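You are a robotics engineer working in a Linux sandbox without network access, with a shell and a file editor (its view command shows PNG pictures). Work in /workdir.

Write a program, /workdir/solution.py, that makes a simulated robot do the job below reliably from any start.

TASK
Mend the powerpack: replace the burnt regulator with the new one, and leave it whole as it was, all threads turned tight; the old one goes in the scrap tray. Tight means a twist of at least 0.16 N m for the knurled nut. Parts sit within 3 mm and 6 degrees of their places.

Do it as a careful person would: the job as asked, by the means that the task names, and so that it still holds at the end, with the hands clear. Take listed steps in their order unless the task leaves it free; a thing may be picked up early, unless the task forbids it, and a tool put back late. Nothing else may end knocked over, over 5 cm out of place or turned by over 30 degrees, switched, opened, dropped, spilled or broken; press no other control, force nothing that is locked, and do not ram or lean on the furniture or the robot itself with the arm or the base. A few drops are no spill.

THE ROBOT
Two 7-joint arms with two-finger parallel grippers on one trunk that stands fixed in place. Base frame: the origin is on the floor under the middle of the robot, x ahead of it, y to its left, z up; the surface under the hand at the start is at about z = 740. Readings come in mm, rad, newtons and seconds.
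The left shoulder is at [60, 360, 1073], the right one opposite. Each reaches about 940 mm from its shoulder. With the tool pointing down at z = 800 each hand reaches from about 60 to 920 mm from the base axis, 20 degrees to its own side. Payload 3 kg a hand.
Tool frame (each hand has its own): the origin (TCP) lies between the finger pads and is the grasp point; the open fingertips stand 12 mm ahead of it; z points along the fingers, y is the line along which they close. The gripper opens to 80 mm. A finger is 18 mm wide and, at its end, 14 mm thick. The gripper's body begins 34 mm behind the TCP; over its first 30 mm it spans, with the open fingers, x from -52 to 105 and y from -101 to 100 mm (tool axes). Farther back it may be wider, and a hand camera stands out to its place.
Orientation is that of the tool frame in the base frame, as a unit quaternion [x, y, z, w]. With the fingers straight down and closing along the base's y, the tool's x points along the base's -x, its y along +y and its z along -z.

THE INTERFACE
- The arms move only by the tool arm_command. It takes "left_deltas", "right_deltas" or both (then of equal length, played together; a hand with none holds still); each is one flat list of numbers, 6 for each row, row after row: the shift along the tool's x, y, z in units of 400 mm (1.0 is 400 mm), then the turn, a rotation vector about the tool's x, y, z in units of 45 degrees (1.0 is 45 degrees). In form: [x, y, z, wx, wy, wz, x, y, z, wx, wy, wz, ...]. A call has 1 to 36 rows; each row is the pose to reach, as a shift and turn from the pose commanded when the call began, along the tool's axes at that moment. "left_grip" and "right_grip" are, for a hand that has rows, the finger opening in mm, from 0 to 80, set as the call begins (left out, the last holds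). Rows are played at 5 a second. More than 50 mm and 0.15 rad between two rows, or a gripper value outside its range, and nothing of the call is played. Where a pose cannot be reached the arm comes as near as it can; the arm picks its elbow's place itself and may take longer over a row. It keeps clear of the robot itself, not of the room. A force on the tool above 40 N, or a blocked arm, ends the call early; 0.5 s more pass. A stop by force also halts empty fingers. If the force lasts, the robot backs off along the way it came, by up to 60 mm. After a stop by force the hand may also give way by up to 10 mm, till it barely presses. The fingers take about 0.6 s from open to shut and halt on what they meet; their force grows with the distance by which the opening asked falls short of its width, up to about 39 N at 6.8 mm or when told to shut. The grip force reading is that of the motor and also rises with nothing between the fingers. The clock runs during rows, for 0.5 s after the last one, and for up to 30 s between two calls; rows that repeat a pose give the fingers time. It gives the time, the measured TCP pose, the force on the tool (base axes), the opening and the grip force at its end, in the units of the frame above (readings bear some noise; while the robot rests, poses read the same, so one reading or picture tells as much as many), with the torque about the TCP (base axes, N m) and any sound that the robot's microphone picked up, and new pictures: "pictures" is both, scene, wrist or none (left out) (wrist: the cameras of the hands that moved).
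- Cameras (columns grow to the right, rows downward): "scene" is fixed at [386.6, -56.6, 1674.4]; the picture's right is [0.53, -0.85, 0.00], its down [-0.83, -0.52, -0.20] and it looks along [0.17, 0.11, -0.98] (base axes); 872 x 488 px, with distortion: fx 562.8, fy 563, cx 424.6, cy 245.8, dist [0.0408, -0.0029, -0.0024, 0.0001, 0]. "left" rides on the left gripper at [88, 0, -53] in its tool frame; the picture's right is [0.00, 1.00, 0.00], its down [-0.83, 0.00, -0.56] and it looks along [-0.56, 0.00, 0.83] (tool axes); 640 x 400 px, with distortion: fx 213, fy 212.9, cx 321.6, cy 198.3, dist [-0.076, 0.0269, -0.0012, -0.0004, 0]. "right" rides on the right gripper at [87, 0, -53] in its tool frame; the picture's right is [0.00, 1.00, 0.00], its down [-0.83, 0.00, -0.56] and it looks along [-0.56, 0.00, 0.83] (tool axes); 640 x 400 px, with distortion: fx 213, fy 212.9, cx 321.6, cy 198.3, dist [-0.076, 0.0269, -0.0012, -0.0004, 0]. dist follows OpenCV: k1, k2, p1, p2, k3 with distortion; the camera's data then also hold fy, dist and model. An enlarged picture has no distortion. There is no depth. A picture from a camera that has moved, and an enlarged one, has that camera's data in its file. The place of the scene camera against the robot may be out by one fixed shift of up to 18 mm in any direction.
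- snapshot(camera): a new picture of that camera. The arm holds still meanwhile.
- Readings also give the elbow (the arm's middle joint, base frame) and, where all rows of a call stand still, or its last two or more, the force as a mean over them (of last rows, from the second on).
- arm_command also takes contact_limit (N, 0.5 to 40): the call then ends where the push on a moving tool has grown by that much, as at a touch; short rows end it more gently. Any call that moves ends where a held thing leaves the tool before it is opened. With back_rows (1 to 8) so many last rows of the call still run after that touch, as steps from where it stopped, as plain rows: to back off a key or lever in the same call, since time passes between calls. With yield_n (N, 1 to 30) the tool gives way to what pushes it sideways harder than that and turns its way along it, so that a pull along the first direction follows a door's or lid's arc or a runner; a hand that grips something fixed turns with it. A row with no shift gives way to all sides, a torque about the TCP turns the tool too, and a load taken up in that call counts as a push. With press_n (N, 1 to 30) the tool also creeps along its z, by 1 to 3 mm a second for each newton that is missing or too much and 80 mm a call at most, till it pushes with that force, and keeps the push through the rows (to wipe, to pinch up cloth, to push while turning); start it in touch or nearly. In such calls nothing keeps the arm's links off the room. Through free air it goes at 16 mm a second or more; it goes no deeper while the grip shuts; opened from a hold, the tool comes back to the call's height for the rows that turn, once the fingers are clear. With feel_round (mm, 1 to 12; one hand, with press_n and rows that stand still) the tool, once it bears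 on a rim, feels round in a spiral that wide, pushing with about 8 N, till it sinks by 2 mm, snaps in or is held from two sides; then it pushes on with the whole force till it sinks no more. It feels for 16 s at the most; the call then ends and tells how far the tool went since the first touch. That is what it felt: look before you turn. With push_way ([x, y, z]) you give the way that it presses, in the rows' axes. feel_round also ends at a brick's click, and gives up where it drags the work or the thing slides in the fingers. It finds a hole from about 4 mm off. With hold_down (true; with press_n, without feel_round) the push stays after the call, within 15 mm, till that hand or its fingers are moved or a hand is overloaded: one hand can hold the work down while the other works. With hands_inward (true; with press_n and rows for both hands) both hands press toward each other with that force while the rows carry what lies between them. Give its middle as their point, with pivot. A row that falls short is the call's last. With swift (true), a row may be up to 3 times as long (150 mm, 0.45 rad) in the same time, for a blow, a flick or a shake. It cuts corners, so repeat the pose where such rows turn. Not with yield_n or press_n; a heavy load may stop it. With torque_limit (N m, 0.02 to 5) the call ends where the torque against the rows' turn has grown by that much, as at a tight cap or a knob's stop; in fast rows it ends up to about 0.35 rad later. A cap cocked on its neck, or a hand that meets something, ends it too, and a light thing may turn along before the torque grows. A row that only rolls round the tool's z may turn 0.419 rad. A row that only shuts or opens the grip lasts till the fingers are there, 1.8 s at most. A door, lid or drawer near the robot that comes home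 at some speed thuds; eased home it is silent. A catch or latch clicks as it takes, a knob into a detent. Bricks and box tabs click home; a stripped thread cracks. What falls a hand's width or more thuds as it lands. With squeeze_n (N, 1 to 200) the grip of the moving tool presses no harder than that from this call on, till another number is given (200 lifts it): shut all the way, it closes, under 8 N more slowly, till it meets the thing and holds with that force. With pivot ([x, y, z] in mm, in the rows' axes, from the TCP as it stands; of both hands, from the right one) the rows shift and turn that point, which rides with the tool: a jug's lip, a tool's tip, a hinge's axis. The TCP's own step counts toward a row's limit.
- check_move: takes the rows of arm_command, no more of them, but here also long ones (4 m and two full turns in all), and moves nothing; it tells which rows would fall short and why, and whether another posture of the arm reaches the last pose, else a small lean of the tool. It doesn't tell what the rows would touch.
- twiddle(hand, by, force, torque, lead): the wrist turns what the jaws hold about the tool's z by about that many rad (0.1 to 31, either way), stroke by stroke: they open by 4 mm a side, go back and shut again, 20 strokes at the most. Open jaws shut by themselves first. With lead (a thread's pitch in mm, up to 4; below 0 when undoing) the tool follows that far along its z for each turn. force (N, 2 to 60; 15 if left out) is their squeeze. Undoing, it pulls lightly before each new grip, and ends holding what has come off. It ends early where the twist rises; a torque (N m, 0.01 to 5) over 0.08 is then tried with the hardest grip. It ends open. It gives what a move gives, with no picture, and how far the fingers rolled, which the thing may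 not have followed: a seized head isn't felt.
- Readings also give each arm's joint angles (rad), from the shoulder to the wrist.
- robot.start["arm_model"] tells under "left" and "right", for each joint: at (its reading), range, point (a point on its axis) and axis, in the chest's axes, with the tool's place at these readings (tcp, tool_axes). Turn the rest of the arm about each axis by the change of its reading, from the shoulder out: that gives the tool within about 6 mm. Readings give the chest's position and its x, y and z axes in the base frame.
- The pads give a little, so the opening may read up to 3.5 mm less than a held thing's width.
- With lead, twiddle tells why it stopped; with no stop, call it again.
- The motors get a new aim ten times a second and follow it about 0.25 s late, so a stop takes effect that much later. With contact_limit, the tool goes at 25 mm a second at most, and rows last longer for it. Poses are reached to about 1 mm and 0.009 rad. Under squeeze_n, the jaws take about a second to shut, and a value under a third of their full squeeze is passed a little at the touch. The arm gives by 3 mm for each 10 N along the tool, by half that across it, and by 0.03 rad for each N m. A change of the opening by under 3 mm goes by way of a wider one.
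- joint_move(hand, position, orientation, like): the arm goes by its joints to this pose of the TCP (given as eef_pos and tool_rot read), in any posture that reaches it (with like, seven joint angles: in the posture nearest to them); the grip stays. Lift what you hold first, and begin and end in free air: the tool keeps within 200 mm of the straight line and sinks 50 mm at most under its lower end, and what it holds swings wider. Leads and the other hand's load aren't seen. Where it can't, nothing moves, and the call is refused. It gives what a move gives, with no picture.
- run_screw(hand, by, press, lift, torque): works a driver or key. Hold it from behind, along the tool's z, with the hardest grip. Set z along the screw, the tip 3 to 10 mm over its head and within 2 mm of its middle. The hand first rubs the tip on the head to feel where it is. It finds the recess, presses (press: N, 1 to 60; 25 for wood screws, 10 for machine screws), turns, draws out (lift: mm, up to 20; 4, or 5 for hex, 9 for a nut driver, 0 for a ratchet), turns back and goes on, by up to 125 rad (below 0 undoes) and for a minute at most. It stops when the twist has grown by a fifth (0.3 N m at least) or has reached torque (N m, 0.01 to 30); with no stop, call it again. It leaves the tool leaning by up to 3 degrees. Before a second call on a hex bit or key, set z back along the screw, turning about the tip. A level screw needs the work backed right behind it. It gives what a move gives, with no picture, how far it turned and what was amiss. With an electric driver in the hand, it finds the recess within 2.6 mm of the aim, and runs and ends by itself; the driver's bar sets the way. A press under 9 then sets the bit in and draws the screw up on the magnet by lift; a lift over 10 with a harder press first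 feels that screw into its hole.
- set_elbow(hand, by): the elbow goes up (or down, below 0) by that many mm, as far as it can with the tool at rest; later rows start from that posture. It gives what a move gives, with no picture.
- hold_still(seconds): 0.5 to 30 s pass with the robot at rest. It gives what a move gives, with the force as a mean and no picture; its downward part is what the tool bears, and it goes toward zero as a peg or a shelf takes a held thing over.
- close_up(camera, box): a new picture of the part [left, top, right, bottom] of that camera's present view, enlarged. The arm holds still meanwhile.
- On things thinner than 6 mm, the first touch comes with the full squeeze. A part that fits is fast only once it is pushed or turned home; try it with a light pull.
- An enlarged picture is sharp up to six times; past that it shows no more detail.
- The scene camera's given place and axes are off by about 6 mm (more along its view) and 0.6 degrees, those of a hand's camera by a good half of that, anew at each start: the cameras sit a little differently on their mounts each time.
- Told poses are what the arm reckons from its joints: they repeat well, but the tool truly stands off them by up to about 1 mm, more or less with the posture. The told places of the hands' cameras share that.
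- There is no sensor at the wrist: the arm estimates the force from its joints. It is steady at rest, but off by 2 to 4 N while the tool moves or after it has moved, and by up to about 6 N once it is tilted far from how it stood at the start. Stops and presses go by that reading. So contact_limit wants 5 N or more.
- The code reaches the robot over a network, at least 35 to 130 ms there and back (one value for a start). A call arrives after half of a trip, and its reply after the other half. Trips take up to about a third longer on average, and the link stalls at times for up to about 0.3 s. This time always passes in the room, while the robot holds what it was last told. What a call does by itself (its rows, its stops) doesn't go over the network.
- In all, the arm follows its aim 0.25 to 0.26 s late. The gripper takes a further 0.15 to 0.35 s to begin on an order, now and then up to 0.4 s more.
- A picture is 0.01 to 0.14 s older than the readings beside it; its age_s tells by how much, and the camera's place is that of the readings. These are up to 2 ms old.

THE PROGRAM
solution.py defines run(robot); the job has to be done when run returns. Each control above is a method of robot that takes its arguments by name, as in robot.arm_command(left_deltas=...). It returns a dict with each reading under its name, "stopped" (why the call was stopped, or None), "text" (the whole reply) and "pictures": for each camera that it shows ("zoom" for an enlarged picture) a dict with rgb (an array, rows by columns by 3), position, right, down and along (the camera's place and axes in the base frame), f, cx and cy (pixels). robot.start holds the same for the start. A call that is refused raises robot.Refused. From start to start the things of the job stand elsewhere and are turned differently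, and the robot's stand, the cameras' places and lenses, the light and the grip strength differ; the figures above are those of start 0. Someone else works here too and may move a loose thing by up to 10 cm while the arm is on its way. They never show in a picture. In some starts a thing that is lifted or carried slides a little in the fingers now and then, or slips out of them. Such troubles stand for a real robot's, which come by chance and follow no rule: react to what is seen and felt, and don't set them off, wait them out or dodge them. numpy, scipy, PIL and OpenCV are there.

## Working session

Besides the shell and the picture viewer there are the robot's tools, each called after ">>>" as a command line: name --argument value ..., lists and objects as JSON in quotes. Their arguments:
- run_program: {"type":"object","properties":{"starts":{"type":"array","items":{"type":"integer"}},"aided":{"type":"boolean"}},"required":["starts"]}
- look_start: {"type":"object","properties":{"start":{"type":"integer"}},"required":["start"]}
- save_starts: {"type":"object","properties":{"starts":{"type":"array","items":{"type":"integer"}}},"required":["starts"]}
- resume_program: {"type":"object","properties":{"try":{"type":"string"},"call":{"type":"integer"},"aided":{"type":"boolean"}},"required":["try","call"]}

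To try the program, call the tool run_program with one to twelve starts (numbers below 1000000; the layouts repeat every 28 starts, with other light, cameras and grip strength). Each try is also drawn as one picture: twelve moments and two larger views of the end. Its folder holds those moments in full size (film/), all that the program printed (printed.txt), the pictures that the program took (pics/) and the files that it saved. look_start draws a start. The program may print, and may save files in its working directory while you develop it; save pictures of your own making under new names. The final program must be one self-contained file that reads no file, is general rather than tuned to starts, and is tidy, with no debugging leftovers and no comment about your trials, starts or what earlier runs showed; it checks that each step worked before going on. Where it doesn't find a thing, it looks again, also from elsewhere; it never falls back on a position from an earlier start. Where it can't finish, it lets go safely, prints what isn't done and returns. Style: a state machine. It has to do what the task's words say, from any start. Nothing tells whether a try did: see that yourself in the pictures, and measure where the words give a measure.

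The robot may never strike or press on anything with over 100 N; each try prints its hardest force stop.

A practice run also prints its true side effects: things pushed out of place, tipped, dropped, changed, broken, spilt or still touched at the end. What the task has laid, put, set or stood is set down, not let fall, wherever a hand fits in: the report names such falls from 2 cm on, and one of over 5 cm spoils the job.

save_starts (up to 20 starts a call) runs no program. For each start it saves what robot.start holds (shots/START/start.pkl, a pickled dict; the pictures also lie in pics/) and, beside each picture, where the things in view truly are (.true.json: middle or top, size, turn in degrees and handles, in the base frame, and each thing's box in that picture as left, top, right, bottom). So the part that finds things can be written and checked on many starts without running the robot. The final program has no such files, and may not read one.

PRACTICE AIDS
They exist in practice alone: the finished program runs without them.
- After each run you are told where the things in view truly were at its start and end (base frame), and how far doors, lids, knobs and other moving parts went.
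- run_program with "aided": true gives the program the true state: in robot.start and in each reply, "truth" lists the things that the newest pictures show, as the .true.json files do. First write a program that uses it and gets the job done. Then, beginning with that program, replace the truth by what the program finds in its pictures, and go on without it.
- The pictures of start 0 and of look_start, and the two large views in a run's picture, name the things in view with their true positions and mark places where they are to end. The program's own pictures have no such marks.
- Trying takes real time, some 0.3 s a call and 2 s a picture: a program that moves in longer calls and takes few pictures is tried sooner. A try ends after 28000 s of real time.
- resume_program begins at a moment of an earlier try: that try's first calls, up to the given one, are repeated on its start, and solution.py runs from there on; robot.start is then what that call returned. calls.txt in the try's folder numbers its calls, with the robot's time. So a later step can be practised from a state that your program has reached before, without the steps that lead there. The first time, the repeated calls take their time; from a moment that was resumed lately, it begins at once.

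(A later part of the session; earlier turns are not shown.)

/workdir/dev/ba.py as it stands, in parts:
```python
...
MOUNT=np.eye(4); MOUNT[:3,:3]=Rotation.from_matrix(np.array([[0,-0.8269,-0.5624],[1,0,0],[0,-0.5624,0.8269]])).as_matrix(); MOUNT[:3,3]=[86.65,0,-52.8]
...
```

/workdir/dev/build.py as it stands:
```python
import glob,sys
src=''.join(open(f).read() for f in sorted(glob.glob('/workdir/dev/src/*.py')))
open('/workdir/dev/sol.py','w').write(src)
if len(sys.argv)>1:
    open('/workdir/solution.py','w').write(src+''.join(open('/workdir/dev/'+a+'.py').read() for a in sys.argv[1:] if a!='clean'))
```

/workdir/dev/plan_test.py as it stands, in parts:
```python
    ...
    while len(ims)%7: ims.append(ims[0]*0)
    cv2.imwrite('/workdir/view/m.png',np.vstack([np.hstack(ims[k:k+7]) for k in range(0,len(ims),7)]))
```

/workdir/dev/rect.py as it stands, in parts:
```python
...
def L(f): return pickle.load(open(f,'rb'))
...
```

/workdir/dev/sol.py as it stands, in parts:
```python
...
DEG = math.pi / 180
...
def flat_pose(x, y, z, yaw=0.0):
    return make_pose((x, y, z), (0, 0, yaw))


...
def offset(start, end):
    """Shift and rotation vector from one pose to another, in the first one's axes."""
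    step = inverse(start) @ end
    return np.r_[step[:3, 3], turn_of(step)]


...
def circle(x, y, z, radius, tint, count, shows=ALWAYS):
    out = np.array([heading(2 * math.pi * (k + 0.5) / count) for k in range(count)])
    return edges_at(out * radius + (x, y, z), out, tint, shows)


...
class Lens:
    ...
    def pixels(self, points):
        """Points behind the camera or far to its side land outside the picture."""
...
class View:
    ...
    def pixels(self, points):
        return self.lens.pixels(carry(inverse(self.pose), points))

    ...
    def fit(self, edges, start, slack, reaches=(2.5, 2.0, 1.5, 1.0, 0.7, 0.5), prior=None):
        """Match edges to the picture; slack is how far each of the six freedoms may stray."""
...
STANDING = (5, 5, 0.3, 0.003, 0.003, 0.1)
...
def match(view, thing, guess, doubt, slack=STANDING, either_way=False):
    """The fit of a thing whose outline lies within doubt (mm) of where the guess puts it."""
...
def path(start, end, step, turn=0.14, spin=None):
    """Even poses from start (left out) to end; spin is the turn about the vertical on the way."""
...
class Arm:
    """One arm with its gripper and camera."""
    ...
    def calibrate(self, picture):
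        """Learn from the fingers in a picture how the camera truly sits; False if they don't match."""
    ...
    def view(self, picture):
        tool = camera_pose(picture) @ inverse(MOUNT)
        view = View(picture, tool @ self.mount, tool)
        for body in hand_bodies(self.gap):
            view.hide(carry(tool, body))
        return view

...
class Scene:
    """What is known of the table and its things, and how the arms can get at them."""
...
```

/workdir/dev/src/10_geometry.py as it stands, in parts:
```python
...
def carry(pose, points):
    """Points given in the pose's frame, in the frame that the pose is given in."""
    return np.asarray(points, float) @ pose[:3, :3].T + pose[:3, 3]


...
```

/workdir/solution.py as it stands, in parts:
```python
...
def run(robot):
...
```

View /workdir/start0/pics/000_scene.png

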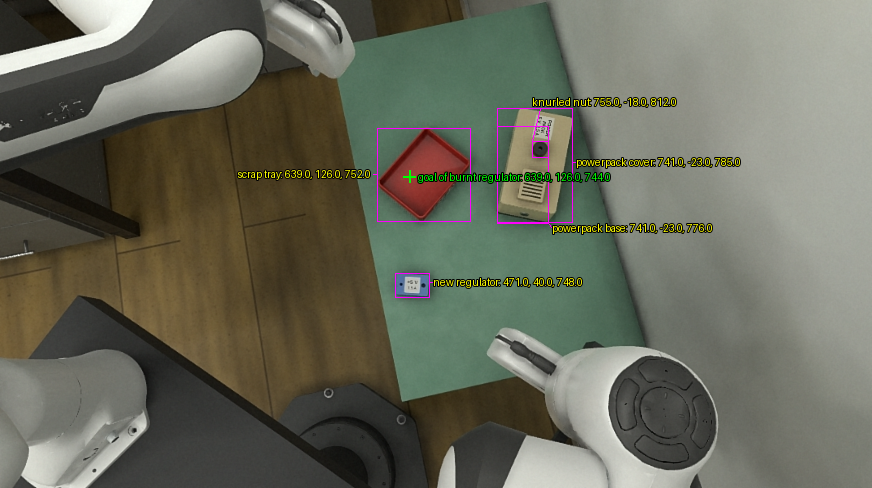

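```bash
cd /workdir && for d in runs/00[3-9]* runs/01[0-4]*; do echo $d: $(ls $d | tr '\n' ' ' | cut -c1-300); done; cat dev/rect.py dev/mont.py; ls runs/016_start19 runs/016_start19/pics | head -40
```

```text
runs/003_start1: a.pkl az.pkl b.pkl bz.pkl c.pkl calls.txt cz.pkl d.pkl dz.pkl e.pkl ez.pkl film film.png fz.pkl pics printed.txt solution.py
runs/004_start1: a.pkl az.pkl bz.pkl calls.txt film film.png pics printed.txt solution.py
runs/005_start1: calls.txt film film.png pics printed.txt solution.py
runs/006_start1: a.pkl az.pkl b.pkl bz.pkl calls.txt film film.png pics printed.txt solution.py
runs/007_start1: az.pkl bz.pkl c.pkl calls.txt cz.pkl d.pkl dz.pkl e.pkl ez.pkl film film.png pics printed.txt solution.py
runs/008_start1: a.pkl az.pkl bz.pkl c.pkl calls.txt cz.pkl d.pkl dz.pkl ez.pkl f.pkl film film.png fz.pkl g.pkl gz.pkl h.pkl hz.pkl i.pkl iz.pkl pics printed.txt solution.py
runs/009_start1: a.pkl calls.txt film film.png pics printed.txt solution.py
runs/010_start1: a.pkl calls.txt film film.png pics printed.txt solution.py
runs/011_start1: az.pkl b.pkl bz.pkl c.pkl calls.txt cz.pkl d.pkl dz.pkl e.pkl ez.pkl f.pkl film film.png g.pkl pics printed.txt solution.py
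runs/012_start1: calls.txt film film.png pics printed.txt solution.py
runs/013_start1: calls.txt film film.png pics printed.txt solution.py
runs/014_start1: calls.txt film film.png pics printed.txt solution.py
import sys; sys.path.insert(0,'/workdir/dev')
from base import *
def rect(pic,c,yaw,z,hx,hy,res,grid=10):
    a=math.radians(yaw); ex=np.array([math.cos(a),math.sin(a),0]); ey=np.array([-math.sin(a),math.cos(a),0])
    xs=np.arange(-hx,hx,res); ys=np.arange(hy,-hy,-res)
    X,Y=np.meshgrid(xs,ys)
    P=np.array([c[0],c[1],z])+X.reshape(-1,1)*ex+Y.reshape(-1,1)*ey
    uv=project(pic,P).astype(np.float32).reshape(X.shape+(2,))
    im=cv2.remap(pic['rgb'],uv[...,0],uv[...,1],cv2.INTER_CUBIC)[...,::-1].copy()
    if grid:
      for x in np.arange(-(hx//grid)*grid,hx,grid):
        for y in np.arange(-(hy//grid)*grid,hy,grid):
            cv2.circle(im,(int(round((x+hx)/res)),int(round((hy-y)/res))),2 if (x==0 or y==0) else 1,(0,0,255) if (x%50==0 and y%50==0) else (0,255,255),-1)
    return im
def L(f): return pickle.load(open(f,'rb'))
import json
def TR(i):
    t={}
    for c in ['scene','left','right']:
        for x in json.load(open(f'/workdir/shots/{i}/pics/000_{c}.true.json'))['things']: t[x['name']]=x
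    if 'scrap tray' not in t: t['scrap tray']=dict(centre=t['scrap']['top'][:2]+[752.],yaw=t['scrap']['yaw'])
    return t
import sys,cv2,numpy as np,os
out=sys.argv[1]; cols=int(sys.argv[2]); sc=float(sys.argv[3]); ims=[]
for f in sys.argv[4:]:
    im=cv2.imread(f); im=cv2.resize(im,(int(640*sc),int(400*sc)),interpolation=cv2.INTER_AREA)
    cv2.putText(im,os.path.basename(f)[:-4],(4,16),0,0.5,(0,255,255),1); ims.append(im)
while len(ims)%cols: ims.append(np.zeros_like(ims[0]))
cv2.imwrite(out,np.vstack([np.hstack(ims[i:i+cols]) for i in range(0,len(ims),cols)]))
runs/016_start19:
c0.pkl
c1.pkl
c2.pkl
c3.pkl
calls.txt
film
film.png
fl0.pkl
fl40.pkl
fl80.pkl
fr0.pkl
fr40.pkl
fr80.pkl
o.pkl
pics
printed.txt
solution.py

runs/016_start19/pics:
000_left.json
000_left.png
000_right.json
000_right.png
000_scene.json
000_scene.png
001_zoom.json
001_zoom.png
003_zoom.json
003_zoom.png
005_zoom.json
005_zoom.png
006_zoom.json
006_zoom.png
009_zoom.json
009_zoom.png
011_zoom.json
011_zoom.png
015_zoom.json
015_zoom.png
```

```bash
cd /workdir && python3 - <<'E'
import sys; sys.path.insert(0,'dev')
from rect import *
import glob
fs=['003_start1/az','003_start1/cz','004_start1/az','006_start1/az','006_start1/bz','007_start1/az','007_start1/cz','007_start1/ez','008_start1/az','008_start1/cz','008_start1/fz','008_start1/hz','011_start1/az','011_start1/bz','011_start1/dz','011_start1/ez']
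out=[]
for f in fs:
    d=L('runs/'+f+'.pkl'); p='view/_'+f.replace('/','_').replace('_start1','')+'.png'
    cv2.imwrite(p,d['pic']['rgb'][...,::-1]); out.append(p)
import subprocess; subprocess.run(['python3','dev/mont.py','view/m.png','4','0.6']+out)
E
rm view/_0*; cat runs/014_start1/solution.py | head -150
```

```text
import math, pickle
import numpy as np
import cv2
from scipy.spatial.transform import Rotation as Rot

def down(yaw_deg):
    """tool pointing down, tool x along the heading yaw"""
    a=math.radians(yaw_deg)
    x=np.array([math.cos(a),math.sin(a),0.]); z=np.array([0,0,-1.])
    return np.column_stack([x,np.cross(z,x),z])

class Arm:
    def __init__(s,robot,hand):
        s.r=robot; s.h=hand; s.last=robot.start; s.sync()
    def sync(s): s.cp=s.p.copy(); s.cR=s.R.copy()
    @property
    def p(s): return np.array(s.last[s.h+'_eef_pos'],float)
    @property
    def R(s): return Rot.from_quat(s.last[s.h+'_tool_rot']).as_matrix()
    @property
    def F(s): return np.array(s.last[s.h+'_wrist_force'],float)
    @property
    def gap(s): return s.last[s.h+'_finger_gap']
    def go(s,p=None,R=None,grip=None,step=40,ang=0.12,hold=0,quiet=False,**kw):
        R=s.cR if R is None else R
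        p=s.cp if p is None else np.array(p,float)
        d=s.cR.T@(p-s.cp); w=Rot.from_matrix(s.cR.T@R).as_rotvec()
        n=max(1,math.ceil(np.linalg.norm(d)/step),math.ceil(np.linalg.norm(w)/ang))
        rows=[np.r_[d*k/n/400,w*k/n/(math.pi/4)] for k in range(1,n+1)]
        rows+=[rows[-1]]*hold
        a={s.h+'_deltas':[float(v) for r in rows for v in r]}
        if grip is not None: a[s.h+'_grip']=grip
        s.last=s.r.arm_command(**a,**kw)
        if s.last['stopped'] or 'out of reach' in s.last['text'] or 'press_n' in kw or 'yield_n' in kw: s.sync()
        else: s.cp,s.cR=p.copy(),R.copy()
        if not quiet: s.show('go '+str(np.round(p,1)))
        return s.last
    def fine(s,p,R=None,tol=0.25):
        R=s.cR if R is None else R
        s.go(p,R,quiet=True)
        for _ in range(3):
            e=np.array(p)-s.p; w=Rot.from_matrix(R@s.R.T)
            if np.linalg.norm(e)<tol and w.magnitude()<0.004: break
            s.go(s.cp+e,w.as_matrix()@s.cR,quiet=True); print('   fine',np.round(e,2),round(w.magnitude(),4),'->',np.round(np.array(p)-s.p,2))
    def up(s,dz,**kw): return s.go(s.cp+[0,0,dz],**kw)
    def show(s,t=''):
        l=s.last;h=s.h
        print(t,'| t',l['clock'],'p',l[h+'_eef_pos'],'q',l[h+'_tool_rot'],'F',l[h+'_wrist_force'],'T',l[h+'_ft_torque'],'gap',l[h+'_finger_gap'],l[h+'_gripper_force'],'stop',(l['stopped'] or '')[:70])
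        extra=[x for x in l['text'].split('\n') if not x.startswith(('left_','right_','chest','clock','left joints','right joints','stopped in'))]
        if extra: print('   ',extra)
    def snap(s,name,cam=None):
        r=s.r.snapshot(camera=cam or s.h); pic=r['pictures'][cam or s.h]
        pickle.dump(dict(pic=pic,p=s.p,R=s.R,truth=r.get('truth')),open(name+'.pkl','wb')); return pic
    def zoom(s,name,box,cam=None):
        r=s.r.close_up(camera=cam or s.h,box=[int(b) for b in box]); pic=r['pictures']['zoom']
        pickle.dump(dict(pic=pic,p=s.p,R=s.R,truth=r.get('truth')),open(name+'.pkl','wb')); 
        print(name,{k:(v if k!='rgb' else v.shape) for k,v in pic.items()})
        return pic

def project(pic,P):
    d=np.atleast_2d(P)-pic['position']
    x=d@pic['right']/(d@pic['along']); y=d@pic['down']/(d@pic['along'])
    k=pic.get('dist')
    if k is not None:
        r2=x*x+y*y; g=1+k[0]*r2+k[1]*r2**2+k[4]*r2**3
        x,y=x*g+2*k[2]*x*y+k[3]*(r2+2*x*x), y*g+k[2]*(r2+2*y*y)+2*k[3]*x*y
    return np.c_[pic['cx']+pic['f']*x,pic['cy']+pic.get('fy',pic['f'])*y]
def truth(r):
    t=r['truth']
    if isinstance(t,dict) and 'things' in t: t=t['things']
    return {x['name']:x for x in t}

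def run(robot):
    import time
    a=Arm(robot,'left')
    N=np.array([651.4,-38.3,818.9])
    def yaw(): return math.degrees(math.atan2(a.R[1,0],a.R[0,0]))%360
    def T(r,tag): 
        t=truth(r); print(tag,'t',r['clock'],'tool %.1f'%yaw(),'z',a.p[2],'gap',a.gap,'T',r['left_ft_torque'],'F',r['left_wrist_force'],'nut',t['knurled nut']['yaw'],'base',t['powerpack base']['centre'],t['powerpack base']['yaw'],r['stopped'],[x for x in r['text'].split('\n') if not x.startswith(('left','right','ch','cl','stopped'))])
    def tq(n=8):
        v=[robot.hold_still(seconds=0.5)['left_ft_torque'][2] for i in range(n)]; print('    tq mean %.3f sd %.3f'%(np.mean(v),np.std(v)))
    y=yaw()
    t0=time.time(); tq(12); print('real',time.time()-t0)
    print([robot.hold_still(seconds=5)['left_ft_torque'][2] for i in range(4)])
    T(a.go(N,down(y+40),quiet=True),'back')
    a.last=robot.twiddle(hand='left',by=0.5,force=15,lead=1.0,torque=0.25); T(a.last,'tw'); 
    a.last=robot.twiddle(hand='left',by=1.0,force=15,lead=1.0,torque=0.25); T(a.last,'tw');
    a.sync(); tq()
    T(a.go(N,down(200),grip=33,quiet=True),'back'); tq()
    a.go(grip=0,squeeze_n=200,quiet=True)
    y=200
    for i in range(12):
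        y-=8
        T(a.go(N,down(y),ang=0.05,quiet=True),'cw %.1f'%y); tq()
```

View /workdir/view/m.png

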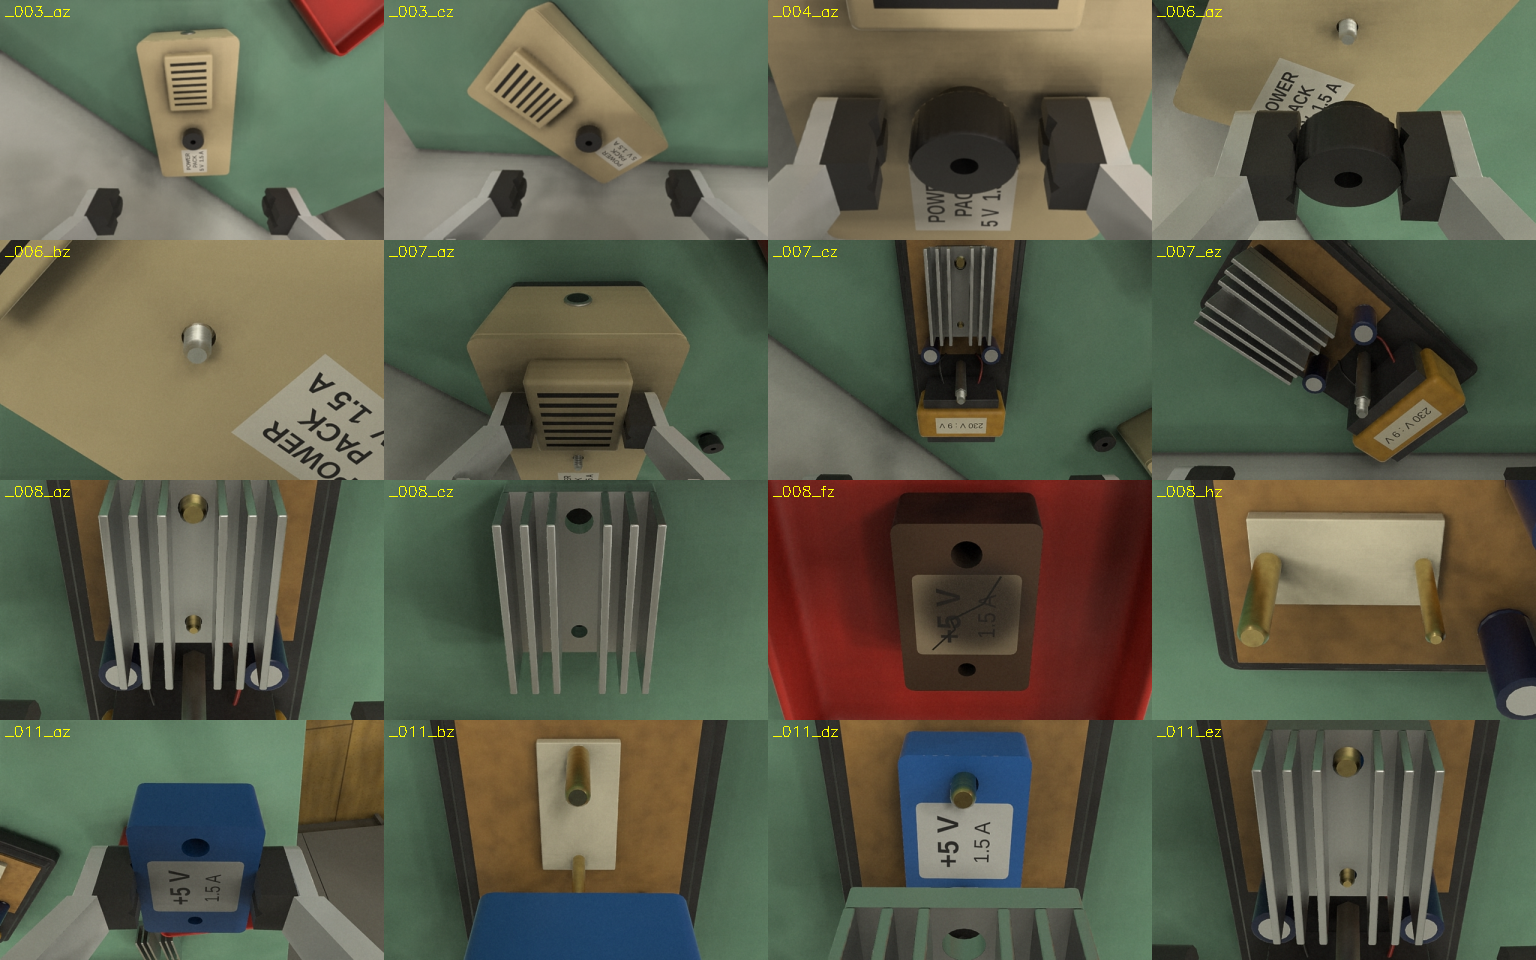

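```bash
cd /workdir && python3 -c "
import json
for x in json.load(open('shots/1/pics/000_scene.true.json'))['things']: print(x)
"; cat runs/005_start1/printed.txt | cut -c1-260 | tail -30; cat runs/006_start1/printed.txt | cut -c1-300 | head -12
```

```text
{'name': 'powerpack base', 'centre': [638.0, -39.0, 776.0], 'size': [164.0, 88.0, 72.0], 'yaw': -177.0, 'tilt': 0, 'foot_top_z': [740.0, 812.0]}
{'name': 'new regulator', 'centre': [394.0, 18.0, 748.0], 'size': [52.0, 34.0, 16.0], 'yaw': -143.0, 'tilt': 0, 'foot_top_z': [740.0, 756.0], 'box': [406, 222, 440, 250]}
{'name': 'powerpack cover', 'centre': [638.0, -39.0, 785.0], 'size': [164.0, 88.0, 66.0], 'yaw': -177.0, 'tilt': 0, 'foot_top_z': [752.0, 818.0], 'box': [429, 318, 532, 433]}
{'name': 'knurled nut', 'centre': [652.0, -38.0, 812.0], 'size': [24.0, 24.0, 15.0], 'yaw': -177.0, 'tilt': 0, 'foot_top_z': [805.0, 820.0], 'box': [478, 374, 494, 391]}
{'name': 'scrap', 'top': [503.0, 105.0, 744.0], 'size': [124.0, 94.0], 'yaw': -131.0}
{'name': 'scrap tray', 'centre': [503.0, 105.0, 752.0], 'size': [130.0, 100.0, 25.0], 'yaw': -131.0, 'tilt': 0, 'foot_top_z': [740.0, 765.0], 'box': [460, 225, 540, 291]}
    ["left joints allow a turn about the tool's z of: [5.236, -1.222]"]
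{'name': 'knurled nut', 'centre': [652.0, -38.0, 816.0], 'size': [24.0, 24.0, 15.0], 'yaw': -170.0, 'tilt': 0, 'foot_top_z': [809.0, 824.0]}
c | t 137.7 p [651.8, -38.5, 822.6] q [-0.262, 0.965, 0.001, 0.0] F [0.1, -4.6, -4.1] T [-0.13, -0.08, -0.07] gap 23.0 21.5 J [0.581, 0.819, 0.014, 1.496, -0.014, 0.829, 1.131] stop None
    ["left joints allow a turn about the tool's z of: [5.236, -1.222]"]
c | t 138.5 p [651.8, -38.5, 822.6] q [-0.262, 0.965, 0.001, 0.0] F [-1.5, -3.4, -0.5] T [-0.09, -0.06, -0.06] gap 23.0 21.4 J [0.581, 0.819, 0.014, 1.494, -0.014, 0.829, 1.131] stop None
    ["left joints allow a turn about the tool's z of: [5.236, -1.222]"]
c | t 139.9 p [652.8, -37.7, 822.6] q [-0.258, 0.966, 0.001, 0.0] F [-0.2, -0.3, -0.6] T [-0.12, 0.01, -0.11] gap 33.1 0.0 J [0.578, 0.819, 0.016, 1.494, -0.017, 0.829, 1.124] stop None
    ["left joints allow a turn about the tool's z of: [5.236, -1.222]"]
c | t 145.7 p [651.8, -38.4, 823.5] q [0.707, 0.707, -0.001, 0.0] F [0.6, -1.2, 0.7] T [0.0, 0.0, -0.05] gap 23.0 21.6 J [0.283, 0.864, 0.391, 1.485, -0.386, 0.869, -0.771] stop None
    ["left joints allow a turn about the tool's z of: [3.142, -3.316]"]
c | t 147.6 p [651.9, -38.4, 823.8] q [-0.259, 0.966, -0.002, 0.0] F [-0.2, -0.3, -0.8] T [-0.13, -0.12, -0.03] gap 23.0 21.8 J [0.59, 0.813, 0.003, 1.501, 0.0, 0.824, 1.115] stop None
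    ["left joints allow a turn about the tool's z of: [5.236, -1.222]"]
{'name': 'knurled nut', 'centre': [652.0, -38.0, 817.0], 'size': [24.0, 24.0, 15.0], 'yaw': -49.0, 'tilt': 0, 'foot_top_z': [809.0, 824.0]}
c | t 148.9 p [651.9, -38.3, 823.8] q [-0.259, 0.966, -0.003, 0.0] F [-0.3, -0.2, -3.0] T [-0.13, -0.15, -0.05] gap 23.0 20.8 J [0.588, 0.813, 0.003, 1.501, 0.0, 0.824, 1.115] stop None
    ["left joints allow a turn about the tool's z of: [5.236, -1.222]"]
c | t 149.7 p [651.9, -38.3, 823.8] q [-0.259, 0.966, -0.003, 0.0] F [-1.1, 0.5, -0.7] T [-0.18, -0.13, -0.06] gap 23.0 21.5 J [0.588, 0.813, 0.003, 1.503, 0.0, 0.822, 1.114] stop None
    ["left joints allow a turn about the tool's z of: [5.236, -1.222]"]
c | t 150.9 p [651.9, -38.4, 823.9] q [-0.259, 0.966, -0.003, 0.0] F [-0.4, 0.0, -0.7] T [-0.12, -0.15, -0.01] gap 33.1 0.1 J [0.588, 0.813, 0.003, 1.503, 0.0, 0.82, 1.114] stop None
    ["left joints allow a turn about the tool's z of: [5.236, -1.222]"]
c | t 156.9 p [651.8, -38.9, 823.4] q [0.707, 0.707, 0.002, -0.002] F [1.4, 0.3, 0.0] T [-0.21, 0.19, -0.04] gap 22.8 21.6 J [0.297, 0.864, 0.374, 1.478, -0.377, 0.874, -0.773] stop None
    ["left joints allow a turn about the tool's z of: [3.142, -3.316]"]
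c | t 158.7 p [652.1, -38.3, 823.9] q [-0.259, 0.966, 0.0, 0.0] F [0.6, -0.4, 0.4] T [-0.01, -0.09, -0.01] gap 22.8 22.4 J [0.599, 0.817, -0.009, 1.496, 0.009, 0.829, 1.112] stop None
    ["left joints allow a turn about the tool's z of: [5.236, -1.222]"]
{'name': 'knurled nut', 'centre': [652.0, -38.0, 817.0], 'size': [24.0, 24.0, 15.0], 'yaw': 73.0, 'tilt': 0, 'foot_top_z': [810.0, 825.0]}
c | t 160.0 p [652.1, -38.3, 823.9] q [-0.259, 0.966, 0.0, -0.001] F [0.7, -0.8, -2.2] T [-0.04, -0.12, 0.0] gap 22.8 21.4 J [0.599, 0.817, -0.007, 1.496, 0.009, 0.829, 1.11] stop None
    ["left joints allow a turn about the tool's z of: [5.236, -1.222]"]
c | t 160.8 p [652.1, -38.3, 823.9] q [-0.259, 0.966, 0.0, -0.001] F [-0.1, -0.1, 0.4] T [-0.02, -0.09, 0.01] gap 22.8 22.2 J [0.599, 0.817, -0.007, 1.496, 0.009, 0.829, 1.11] stop None
    ["left joints allow a turn about the tool's z of: [5.236, -1.222]"]
c | t 162.0 p [652.1, -38.3, 823.9] q [-0.259, 0.966, 0.0, -0.001] F [0.3, -0.5, 0.4] T [-0.03, -0.09, 0.02] gap 32.9 0.0 J [0.599, 0.817, -0.007, 1.496, 0.009, 0.829, 1.11] stop None
    ["left joints allow a turn about the tool's z of: [5.236, -1.222]"]
go [652.  -38.3 824. ] | t 170.8 p [651.4, -38.4, 823.8] q [-0.261, 0.965, 0.002, 0.0] F [0.2, -1.1, 0.2] T [-0.08, 0.05, -0.03] gap 22.8 22.5 J [0.592, 0.817, 0.003, 1.496, -0.005, 0.834, 1.124] stop None
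go [652.  -38.3 826. ] | t 172.1 p [651.4, -38.4, 823.8] q [-0.26, 0.966, 0.002, 0.001] F [1.3, -1.6, -5.7] T [-0.07, -0.02, 0.0] gap 22.8 22.2 J [0.592, 0.815, 0.003, 1.496, -0.007, 0.833, 1.124] stop None
0 rise 0.0 {'name': 'knurled nut', 'centre': [651.0, -38.0, 817.0], 'size': [24.0, 24.0, 15.0], 'yaw': -166.0, 'tilt': 0, 'foot_top_z': [810.0, 825.0]}
go [652.  -38.3 824.4] | t 183.5 p [652.0, -38.2, 824.0] q [-0.26, 0.966, 0.002, 0.0] F [2.7, 1.3, 0.4] T [-0.1, -0.03, -0.01] gap 22.8 22.2 J [0.6, 0.817, -0.009, 1.496, 0.005, 0.833, 1.115] stop None
go [652.  -38.3 826.4] | t 184.7 p [652.0, -38.1, 824.0] q [-0.26, 0.966, 0.002, 0.0] F [4.4, -0.1, -3.4] T [-0.09, -0.07, -0.01] gap 22.8 22.1 J [0.6, 0.815, -0.009, 1.496, 0.005, 0.833, 1.115] stop None
1 rise 0.0 {'name': 'knurled nut', 'centre': [651.0, -38.0, 818.0], 'size': [24.0, 24.0, 15.0], 'yaw': -45.0, 'tilt': 0, 'foot_top_z': [810.0, 825.0]}
go [652.  -38.3 824.7] | t 196.0 p [651.1, -38.7, 824.6] q [-0.26, 0.966, 0.001, 0.0] F [-0.1, -0.1, 0.0] T [-0.13, -0.23, 0.02] gap 22.8 21.9 J [0.588, 0.813, 0.007, 1.497, -0.007, 0.831, 1.122] stop None
go [652.  -38.3 826.7] | t 197.2 p [651.1, -38.6, 824.6] q [-0.259, 0.966, 0.001, -0.001] F [0.8, -0.8, -4.7] T [-0.13, -0.21, 0.02] gap 22.8 21.8 J [0.588, 0.813, 0.007, 1.499, -0.007, 0.831, 1.121] stop None
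2 rise 0.0 {'name': 'knurled nut', 'centre': [651.0, -38.0, 818.0], 'size': [24.0, 24.0, 15.0], 'yaw': 75.0, 'tilt': 0, 'foot_top_z': [811.0, 826.0]}
go [652.  -38.3 825. ] | t 208.5 p [651.2, -38.7, 825.1] q [-0.261, 0.965, 0.003, 0.0] F [0.6, 0.3, -0.6] T [-0.08, -0.01, 0.01] gap 22.8 21.9 J [0.6, 0.815, -0.009, 1.494, 0.002, 0.836, 1.122] stop None
go [652.  -38.3 827. ] | t 209.7 p [651.3, -38.9, 827.0] q [-0.26, 0.966, 0.003, 0.0] F [-0.3, -0.2, -1.0] T [-0.09, -0.11, -0.09] gap 22.8 22.4 J [0.6, 0.812, -0.007, 1.496, 0.002, 0.84, 1.119] stop None
3 rise 1.8999999999999773 {'name': 'knurled nut', 'centre': [651.0, -39.0, 820.0], 'size': [24.0, 24.0, 15.0], 'yaw': -165.0, 'tilt': 0, 'foot_top_z': [813.0, 828.0]}
```

```bash
cd /workdir && cat > dev/t.py <<'E'
import sys; sys.path.insert(0,'/workdir/dev')
from rect import L
from sol import *
import glob,time
M=L('/workdir/dev/mounts.pkl')
class R: pass
r=R(); r.start=L('/workdir/shots/1/start.pkl'); arm=Arm(r,'left'); arm.mount=M[1,'left']; sc=Scene([arm])
NAMES={'powerpack base':sc.base,'powerpack cover':sc.cover,'knurled nut':sc.nut,'new regulator':sc.new,'burnt regulator':sc.old,'heat sink':sc.sink,'scrap tray':sc.tray}
def tr(t):
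    if isinstance(t,dict): t=t['things']
    return {x['name']:x for x in t}
for f,names in [('003_start1/az',['powerpack cover','knurled nut']),('003_start1/cz',['powerpack cover','knurled nut']),('003_start1/dz',['powerpack cover','knurled nut']),('003_start1/ez',['knurled nut']),('004_start1/az',['knurled nut']),('006_start1/az',['knurled nut','powerpack cover']),('007_start1/az',['powerpack cover']),('007_start1/cz',['powerpack base','heat sink','knurled nut']),('007_start1/dz',['powerpack base','heat sink']),('007_start1/ez',['powerpack base','heat sink']),('008_start1/az',['heat sink']),('008_start1/cz',['heat sink']),('008_start1/dz',['burnt regulator','powerpack base']),('008_start1/fz',['burnt regulator']),('008_start1/gz',['powerpack base']),('008_start1/iz',['new regulator']),('011_start1/az',['new regulator']),('011_start1/cz',['new regulator']),('011_start1/dz',['heat sink']),('011_start1/ez',['heat sink'])]:
    d=L('runs/'+f+'.pkl'); T=tr(d['truth']); v=arm.view(d['pic'])
    for n in names:
        if n not in T: print(f,n,'no truth'); continue
        t=T[n]; th=NAMES[n]; g=flat_pose(*t['centre'][:2],t['foot_top_z'][0],t['yaw']*DEG)
        t0=time.time(); ft=match(v,th,g@flat_pose(2,-1.5,0,0.02),4,either_way=True); dt=time.time()-t0
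        o=offset(g,ft.pose); fl=v.fit(th.edges,g@flat_pose(0,0,0,math.pi),STANDING) if th.twofold else None
        print(f,n,'share %.2f (%d)'%(ft.share,ft.shown),np.round(o[:3],2),round(o[5]/DEG,2),'flip %.2f'%fl.share if fl else '','%.2fs'%dt)
E
python3 dev/build.py; python3 dev/t.py
```

```text
003_start1/az powerpack cover share 0.31 (144) [ 1.21  0.91 -0.04] -0.02  0.07s
003_start1/az knurled nut share 0.34 (47) [-4.27  1.69  0.01] 1.15  0.04s
003_start1/cz powerpack cover share 0.35 (140) [-1.73  3.04 -0.41] -0.28  0.05s
003_start1/cz knurled nut share 0.50 (46) [-3.23  3.42  0.02] 1.15  0.03s
003_start1/dz powerpack cover share 0.00 (0) [-1.92 -5.58  0.  ] -1.65  0.02s
003_start1/dz knurled nut share 0.00 (0) [-1.92 -5.58  0.  ] 1.15  0.00s
003_start1/ez knurled nut share 0.00 (0) [-1.92 -5.58  0.  ] 1.15  0.00s
004_start1/az knurled nut share 0.34 (47) [1.44 2.46 0.1 ] 1.15  0.04s
006_start1/az knurled nut share 0.78 (46) [-0.47 -0.32 -0.14] 1.15  0.03s
006_start1/az powerpack cover share 0.62 (47) [-0.14 -0.04  0.29] -0.07  0.04s
007_start1/az powerpack cover share 0.94 (108) [-0.06  0.14  0.51] -0.14  0.04s
007_start1/cz powerpack base share 0.91 (112) [-0.76  0.2   0.09] 0.02  0.05s
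007_start1/cz heat sink share 0.97 (102) [-0.2   0.7   0.01] -0.0 flip 0.84 0.08s
007_start1/cz knurled nut share 0.78 (46) [-0.09 -0.64 -0.04] 1.15  0.03s
007_start1/dz powerpack base share 0.82 (116) [-0.64  0.37  0.32] -0.04  0.05s
007_start1/dz heat sink share 0.90 (102) [ 0.02  0.95 -0.08] 179.95 flip 0.90 0.09s
007_start1/ez powerpack base share 0.79 (108) [-0.97  0.33  0.25] 0.0  0.05s
007_start1/ez heat sink share 0.88 (102) [-0.43  0.85 -0.01] -0.06 flip 0.88 0.09s
008_start1/az heat sink share 0.94 (102) [0.04 0.65 0.28] 0.04 flip 0.80 0.11s
008_start1/cz heat sink share 1.00 (102) [-0.84  0.08 -0.01] 0.23 flip 0.82 0.09s
008_start1/dz burnt regulator share 0.84 (75) [0.05 0.47 0.3 ] 0.08 flip 0.69 0.08s
008_start1/dz powerpack base share 0.95 (60) [-0.74 -0.02  0.07] 0.07  0.04s
008_start1/fz burnt regulator share 0.88 (75) [0.17 0.28 0.02] -0.23 flip 0.68 0.08s
008_start1/gz powerpack base share 0.94 (34) [-1.1  -0.06  0.14] 0.07  0.04s
008_start1/iz new regulator share 0.00 (0) [-1.92 -5.58  0.  ] -7.67 flip 0.00 0.02s
011_start1/az new regulator share 1.00 (75) [-0.16  0.89 -0.14] 0.59 flip 0.75 0.08s
011_start1/cz new regulator share 0.88 (75) [-0.2   0.22  0.2 ] -0.18 flip 0.77 0.08s
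011_start1/dz heat sink share 0.00 (10) [ 0.77 -3.41  0.  ] 3.13 flip 0.00 0.03s
011_start1/ez heat sink share 0.93 (102) [-0.15  0.2   0.13] -0.21 flip 0.83 0.09s
```

```bash
cd /workdir && cat > dev/t2.py <<'E'
exec(open('/workdir/dev/t.py').read().split("for f,names")[0])
ims=[]
for f,names in [('003_start1/az',['powerpack cover','knurled nut']),('003_start1/cz',['powerpack cover','knurled nut']),('004_start1/az',['knurled nut']),('006_start1/az',['knurled nut'])]:
    d=L('runs/'+f+'.pkl'); T=tr(d['truth']); v=arm.view(d['pic']); im=d['pic']['rgb'][...,::-1].copy()
    print({k:x for k,x in d['pic'].items() if k!='rgb'}, im.shape, d['p'])
    for n in names:
        t=T[n]; th=NAMES[n]; g=flat_pose(*t['centre'][:2],t['foot_top_z'][0],t['yaw']*DEG); print(t)
        for p in v.pixels(carry(g,th.edges.at)): cv2.circle(im,tuple(np.round(p).astype(int)),1,(0,0,255),-1)
    ims.append(cv2.resize(im,(768,480)))
cv2.imwrite('view/m.png',np.vstack([np.hstack(ims[:2]),np.hstack(ims[2:])]))
E
python3 dev/t2.py
```

```text
{'position': array([533.8, -39.3, 972.3]), 'right': array([-0.0017,  1.    , -0.0013]), 'down': array([0.8282, 0.0021, 0.5605]), 'along': array([ 5.605e-01, -1.000e-04, -8.282e-01]), 'f': 310.5, 'cx': 320.6, 'cy': 210.6, 'age_s': 0.036} (397, 640, 3) [619.1 -38.7 919.8]
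{'name': 'powerpack cover', 'centre': [638.0, -39.0, 785.0], 'size': [164.0, 88.0, 66.0], 'yaw': -177.0, 'tilt': 0, 'foot_top_z': [752.0, 818.0]}
{'name': 'knurled nut', 'centre': [652.0, -38.0, 812.0], 'size': [24.0, 24.0, 15.0], 'yaw': -177.0, 'tilt': 0, 'foot_top_z': [805.0, 820.0]}
{'position': array([573.6,  35.1, 932.2]), 'right': array([0.6441, 0.7649, 0.0031]), 'down': array([ 0.6311, -0.5337,  0.563 ]), 'along': array([ 0.4322, -0.3606, -0.8265]), 'f': 309.2, 'cx': 353.5, 'cy': 180.9, 'age_s': 0.042} (397, 640, 3) [640.  -20.6 879.3]
{'name': 'powerpack cover', 'centre': [638.0, -39.0, 785.0], 'size': [164.0, 88.0, 66.0], 'yaw': -177.0, 'tilt': 0, 'foot_top_z': [752.0, 818.0]}
{'name': 'knurled nut', 'centre': [652.0, -38.0, 812.0], 'size': [24.0, 24.0, 15.0], 'yaw': -177.0, 'tilt': 0, 'foot_top_z': [805.0, 820.0]}
{'position': array([565.8, -43.8, 871.8]), 'right': array([-5.910e-02,  9.982e-01, -3.000e-04]), 'down': array([0.8264, 0.0491, 0.5609]), 'along': array([ 0.5599,  0.0329, -0.8279]), 'f': 736.2, 'cx': 325.4, 'cy': -75.4, 'age_s': 0.032} (397, 640, 3) [651.9 -38.8 818.4]
{'name': 'knurled nut', 'centre': [652.0, -38.0, 812.0], 'size': [24.0, 24.0, 15.0], 'yaw': -177.0, 'tilt': 0, 'foot_top_z': [805.0, 820.0]}
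{'position': array([576.3, -82.5, 909.2]), 'right': array([-0.5016,  0.865 ,  0.0056]), 'down': array([0.7162, 0.4117, 0.5636]), 'along': array([ 0.4852,  0.2868, -0.8261]), 'f': 622.8, 'cx': 324.6, 'cy': -5.1, 'age_s': 0.036} (397, 640, 3) [651.2 -38.6 856.6]
{'name': 'knurled nut', 'centre': [651.0, -39.0, 850.0], 'size': [24.0, 24.0, 15.0], 'yaw': -165.0, 'tilt': 0, 'foot_top_z': [843.0, 858.0]}
```

View /workdir/view/m.png

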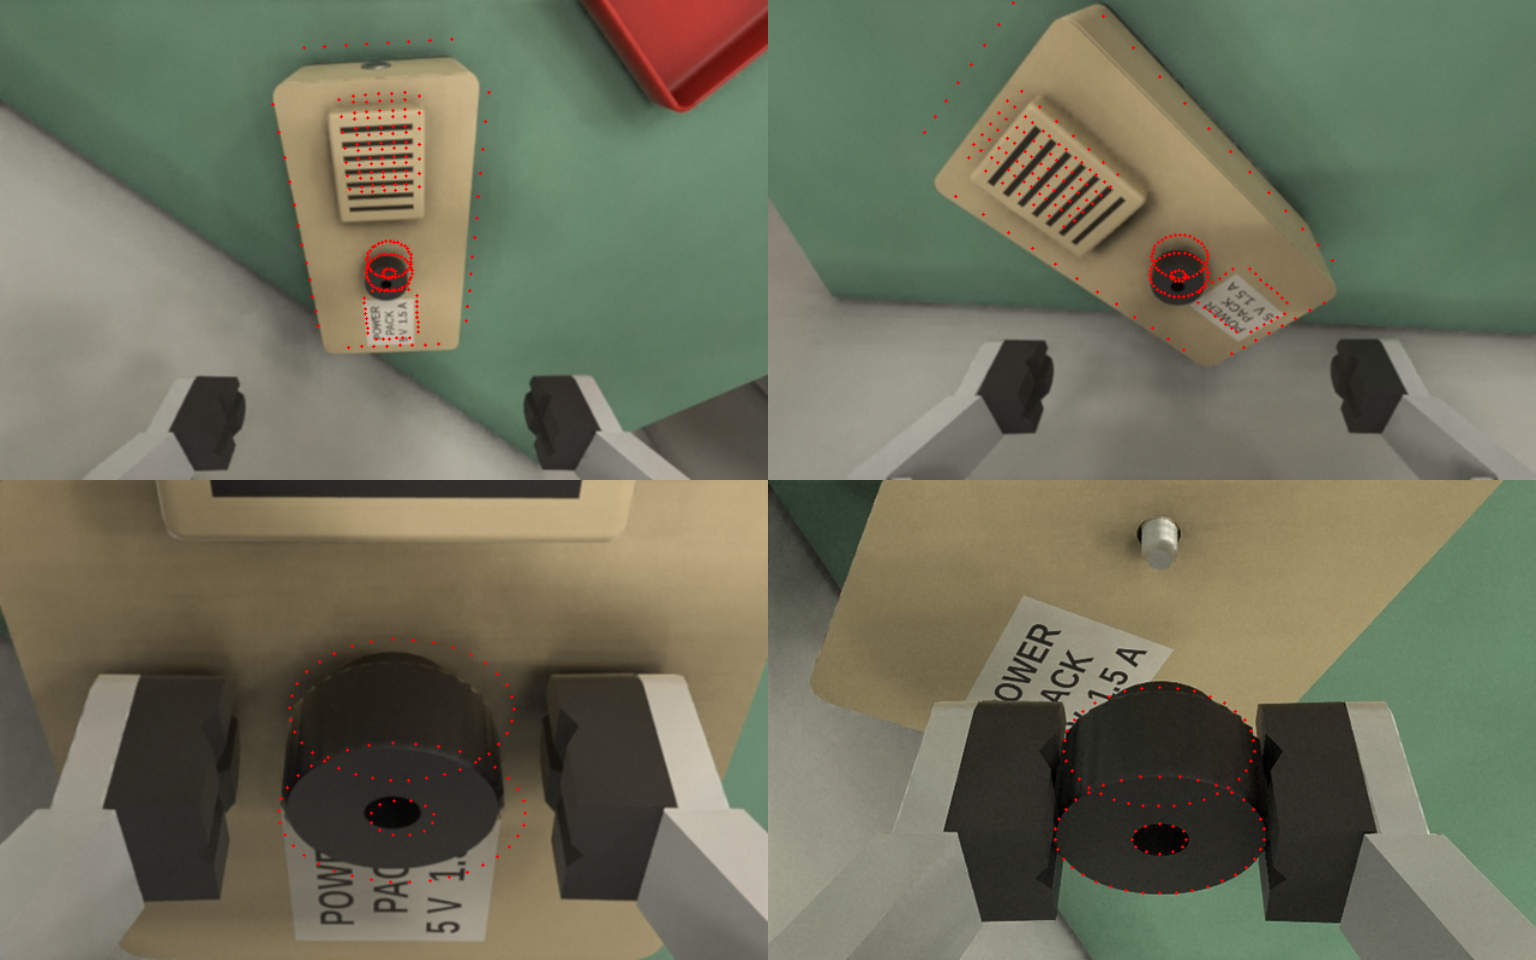

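```bash
cd /workdir && cat > dev/t2.py <<'E'
exec(open('/workdir/dev/t.py').read().split("for f,names")[0])
print('stored',np.round(offset(MOUNT,M[1,'left'])*[1,1,1,57,57,57],2))
import json
for f,g in [('003_start1/a',79.9),('003_start1/az',79.9),('003_start1/c',79.9),('003_start1/cz',79.9),('004_start1/a',33),('004_start1/az',33),('006_start1/a',22.8),('006_start1/az',22.8),('007_start1/c',79.9),('008_start1/c',50),('011_start1/az',33.4)]:
    d=L('runs/'+f+'.pkl'); arm.reading=dict(arm.reading,left_finger_gap=g); arm.mount=MOUNT
    ok=arm.calibrate(d['pic']); p=d['pic']
    print(f,ok,np.round(offset(MOUNT,arm.mount)*[1,1,1,57,57,57],2),p['f'],p['cx'],p['cy'],p.get('dist'))
for r in ['shots/1','runs/003_start1','runs/004_start1','runs/006_start1','runs/011_start1']:
    import glob
    f=sorted(glob.glob(r+'/pics/*left.json'))[0]; print(f,open(f).read()[:420].replace('\n','').replace('  ',''))
E
python3 dev/t2.py; head -5 runs/003_start1/calls.txt | cut -c1-200; head -5 runs/006_start1/calls.txt | cut -c1-200
```

```text
stored [-0.22  3.75 11.06 -0.03 -0.12 -0.14]
003_start1/a True [ 0.15 -2.08 -2.06 -0.03  0.04  0.07] 213.0 321.6 198.3 [-0.076   0.0269 -0.0012 -0.0004  0.    ]
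003_start1/az True [ 0.17 -2.19 -1.95 -0.02  0.01  0.1 ] 310.5 320.6 210.6 None
003_start1/c True [ 0.19 -2.04 -2.01 -0.03  0.03  0.06] 213.0 321.6 198.3 [-0.076   0.0269 -0.0012 -0.0004  0.    ]
003_start1/cz True [ 0.3  -2.06 -1.95  0.02 -0.04  0.1 ] 309.2 353.5 180.9 None
004_start1/a False [0. 0. 0. 0. 0. 0.] 213.0 321.6 198.3 [-0.076   0.0269 -0.0012 -0.0004  0.    ]
004_start1/az True [ 0.05  0.44  2.9  -0.08  0.04  0.05] 736.2 325.4 -75.4 None
006_start1/a True [-0.16  3.65 11.01 -0.05 -0.05 -0.06] 213.0 321.6 198.3 [-0.076   0.0269 -0.0012 -0.0004  0.    ]
006_start1/az True [-0.18  3.65 11.13 -0.03 -0.13 -0.14] 622.8 324.6 -5.1 None
007_start1/c True [-0.22  3.68 10.81 -0.   -0.11 -0.12] 213.0 321.6 198.3 [-0.076   0.0269 -0.0012 -0.0004  0.    ]
008_start1/c True [-5.660e+00  3.400e+00  1.047e+01  1.000e-02 -4.000e-02  1.200e-01] 213.0 321.6 198.3 [-0.076   0.0269 -0.0012 -0.0004  0.    ]
011_start1/az True [-1.100e-01  3.590e+00  1.093e+01 -1.000e-02 -1.500e-01 -9.000e-02] 475.1 323.5 64.4 None
shots/1/pics/000_left.json {"position": [379.8, 239.4, 1112.5], "right": [0.0009, 1.0, 0.0008], "down": [0.8267, -0.0013, 0.5626], "along": [0.5626, 0.0002, -0.8267], "f": 213.0, "cx": 321.6, "cy": 198.3, "fy": 212.9, "dist": [-0.076, 0.0269, -0.0012, -0.0004, 0], "model": "radial", "age_s": 0.041}
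runs/003_start1/pics/000_left.json {"position": [379.8, 239.4, 1112.5], "right": [0.0009, 1.0, 0.0008], "down": [0.8267, -0.0013, 0.5626], "along": [0.5626, 0.0002, -0.8267], "f": 213.0, "cx": 321.6, "cy": 198.3, "fy": 212.9, "dist": [-0.076, 0.0269, -0.0012, -0.0004, 0], "model": "radial", "age_s": 0.041}
runs/004_start1/pics/000_left.json {"position": [379.8, 239.4, 1112.5], "right": [0.0009, 1.0, 0.0008], "down": [0.8267, -0.0013, 0.5626], "along": [0.5626, 0.0002, -0.8267], "f": 213.0, "cx": 321.6, "cy": 198.3, "fy": 212.9, "dist": [-0.076, 0.0269, -0.0012, -0.0004, 0], "model": "radial", "age_s": 0.041}
runs/006_start1/pics/132_left.json {"position": [576.6, -82.2, 876.6], "right": [-0.5014, 0.8652, 0.0041], "down": [0.7162, 0.4124, 0.563], "along": [0.4853, 0.2853, -0.8265], "f": 213.0, "cx": 321.6, "cy": 198.3, "fy": 212.9, "dist": [-0.076, 0.0269, -0.0012, -0.0004, 0], "model": "radial", "age_s": 0.028}
runs/011_start1/pics/264_left.json {"position": [505.9, -44.9, 903.1], "right": [-0.0495, 0.9987, 0.0005], "down": [0.8287, 0.0408, 0.5583], "along": [0.5576, 0.0281, -0.8296], "f": 213.0, "cx": 321.6, "cy": 198.3, "fy": 212.9, "dist": [-0.076, 0.0269, -0.0012, -0.0004, 0], "model": "radial", "age_s": 0.05}
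1 2.2 s arm_command
2 2.3 s snapshot
3 2.4 s close_up
4 3.4 s arm_command
5 3.5 s snapshot
1 2.6 s arm_command
2 3.6 s arm_command
3 4.9 s arm_command
4 6.9 s arm_command
5 8.7 s arm_command
```

```bash
cd /workdir && cat > dev/t2.py <<'E'
exec(open('/workdir/dev/t.py').read().split("for f,names")[0])
import json,glob
def pic(f):
    d=json.load(open(f)); d={k:(np.array(v) if isinstance(v,list) else v) for k,v in d.items()}; d['rgb']=cv2.imread(f[:-5]+'.png')[...,::-1].copy(); return d
for r in ['shots/1']+sorted(glob.glob('runs/*_start1'))[:3]+['shots/2','runs/015_start2','runs/016_start2','shots/6','runs/015_start6','runs/016_start6']:
    for h in('left','right'):
        fs=sorted(glob.glob(r+f'/pics/000_{h}.json'))
        if not fs: continue
        arm.reading=dict(arm.reading,left_finger_gap=79.9); arm.mount=MOUNT
        ok=arm.calibrate(pic(fs[0])); print(r,h,ok,np.round(offset(MOUNT,arm.mount)[:3],2))
a=np.array([offset(MOUNT,m)[:3] for m in M.values()]); print(len(a),a.std(0),np.abs(a).max(0))
E
python3 dev/t2.py; cat dev/cal1.py | head -30
```

```text
shots/1 left True [-0.22  3.75 11.06]
shots/1 right True [ 0.14 -2.11 -2.07]
runs/003_start1 left True [-0.22  3.75 11.06]
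runs/003_start1 right True [ 0.14 -2.11 -2.07]
runs/004_start1 left True [-0.22  3.75 11.06]
runs/004_start1 right True [ 0.14 -2.11 -2.07]
runs/005_start1 left True [-0.22  3.75 11.06]
runs/005_start1 right True [ 0.14 -2.11 -2.07]
shots/2 left True [-0.74 -1.6   1.93]
shots/2 right True [-1.08 -0.98  1.35]
runs/015_start2 left True [-0.74 -1.6   1.93]
runs/015_start2 right True [-1.08 -0.98  1.35]
runs/016_start2 left True [-0.74 -1.6   1.93]
runs/016_start2 right True [-1.08 -0.98  1.35]
shots/6 left True [ 3.48  0.26 -0.01]
shots/6 right True [-0.03 -1.15 -3.12]
runs/015_start6 left True [ 3.48  0.26 -0.01]
runs/015_start6 right True [-0.03 -1.15 -3.12]
runs/016_start6 left True [ 3.48  0.26 -0.01]
runs/016_start6 right True [-0.03 -1.15 -3.12]
96 [1.99374935 1.89587707 4.25717974] [ 6.46412545  4.98494271 11.06109118]
import sys; sys.path.insert(0,'/workdir/dev')
from ba import *
par,poses=L('/workdir/dev/ba1.pkl')
def calib(pic,gap):
    v=View(pic,np.eye(4)); best=None
    E=fingers(par,gap); E=Edges(carry(inverse(MOUNT),E.at),E.along@MOUNT[:3,:3],E.out@MOUNT[:3,:3],E.tint,E.shows)
    st=[make_pose(p) for p in box_points(np.arange(-8,8.1,1.6),np.arange(-8,8.1,1.6),np.arange(-16,16.1,2))]
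    best=v.best_fit(E,st,[2.5,2.5,4,.0035,.0035,.0035],prior=np.eye(4),step=1.5)
    return MOUNT@inverse(best.pose),best
def rectv(v,T,z,hx,hy,res,txt='',cx=0):
    X,Y=np.meshgrid(np.arange(-hx,hx,res)+cx,np.arange(hy,-hy,-res)); im=lookup(v.rgb,v.pixels(carry(T,np.dstack([X,Y,X*0+z]))))
    im=np.clip(255*(im/255)**.7,0,255).astype(np.uint8)[...,::-1].copy()
    for x in range(-100,100,10):
        for y in range(-50,51,10): cv2.circle(im,(int(round((x-cx+hx)/res)),int(round((hy-y)/res))),2 if x%50==0 and y==0 else 1,(0,0,255) if x%50==0 else (0,255,255),-1)
    cv2.putText(im,txt,(4,16),0,.5,(0,255,255),1); return im
s1=L('/workdir/shots/1/start.pkl')
M1={h:calib(s1['pictures'][h],s1[h+'_finger_gap'])[0] for h in('left','right')}
def V1(f,h='left'):
    d=L('/workdir/runs/'+f[:3]+'_start1/'+f[3:]+'.pkl'); return View(d['pic'],toolpose(d)@M1[h])
if __name__=='__main__':
    print({h:offset(MOUNT,m) for h,m in M1.items()})
    T=flat_pose(638,-39,740,-177*DEG)
    r=[np.hstack([rectv(V1(f),T,z,95,50,.2,f'{f} z{z}') for f,z in row]) for row in ((('007cz',19),('007dz',19)),(('007cz',57),('007dz',57)),(('008hz',21),('008az',59)))]
    cv2.imwrite('view/m.png',np.vstack(r))
```

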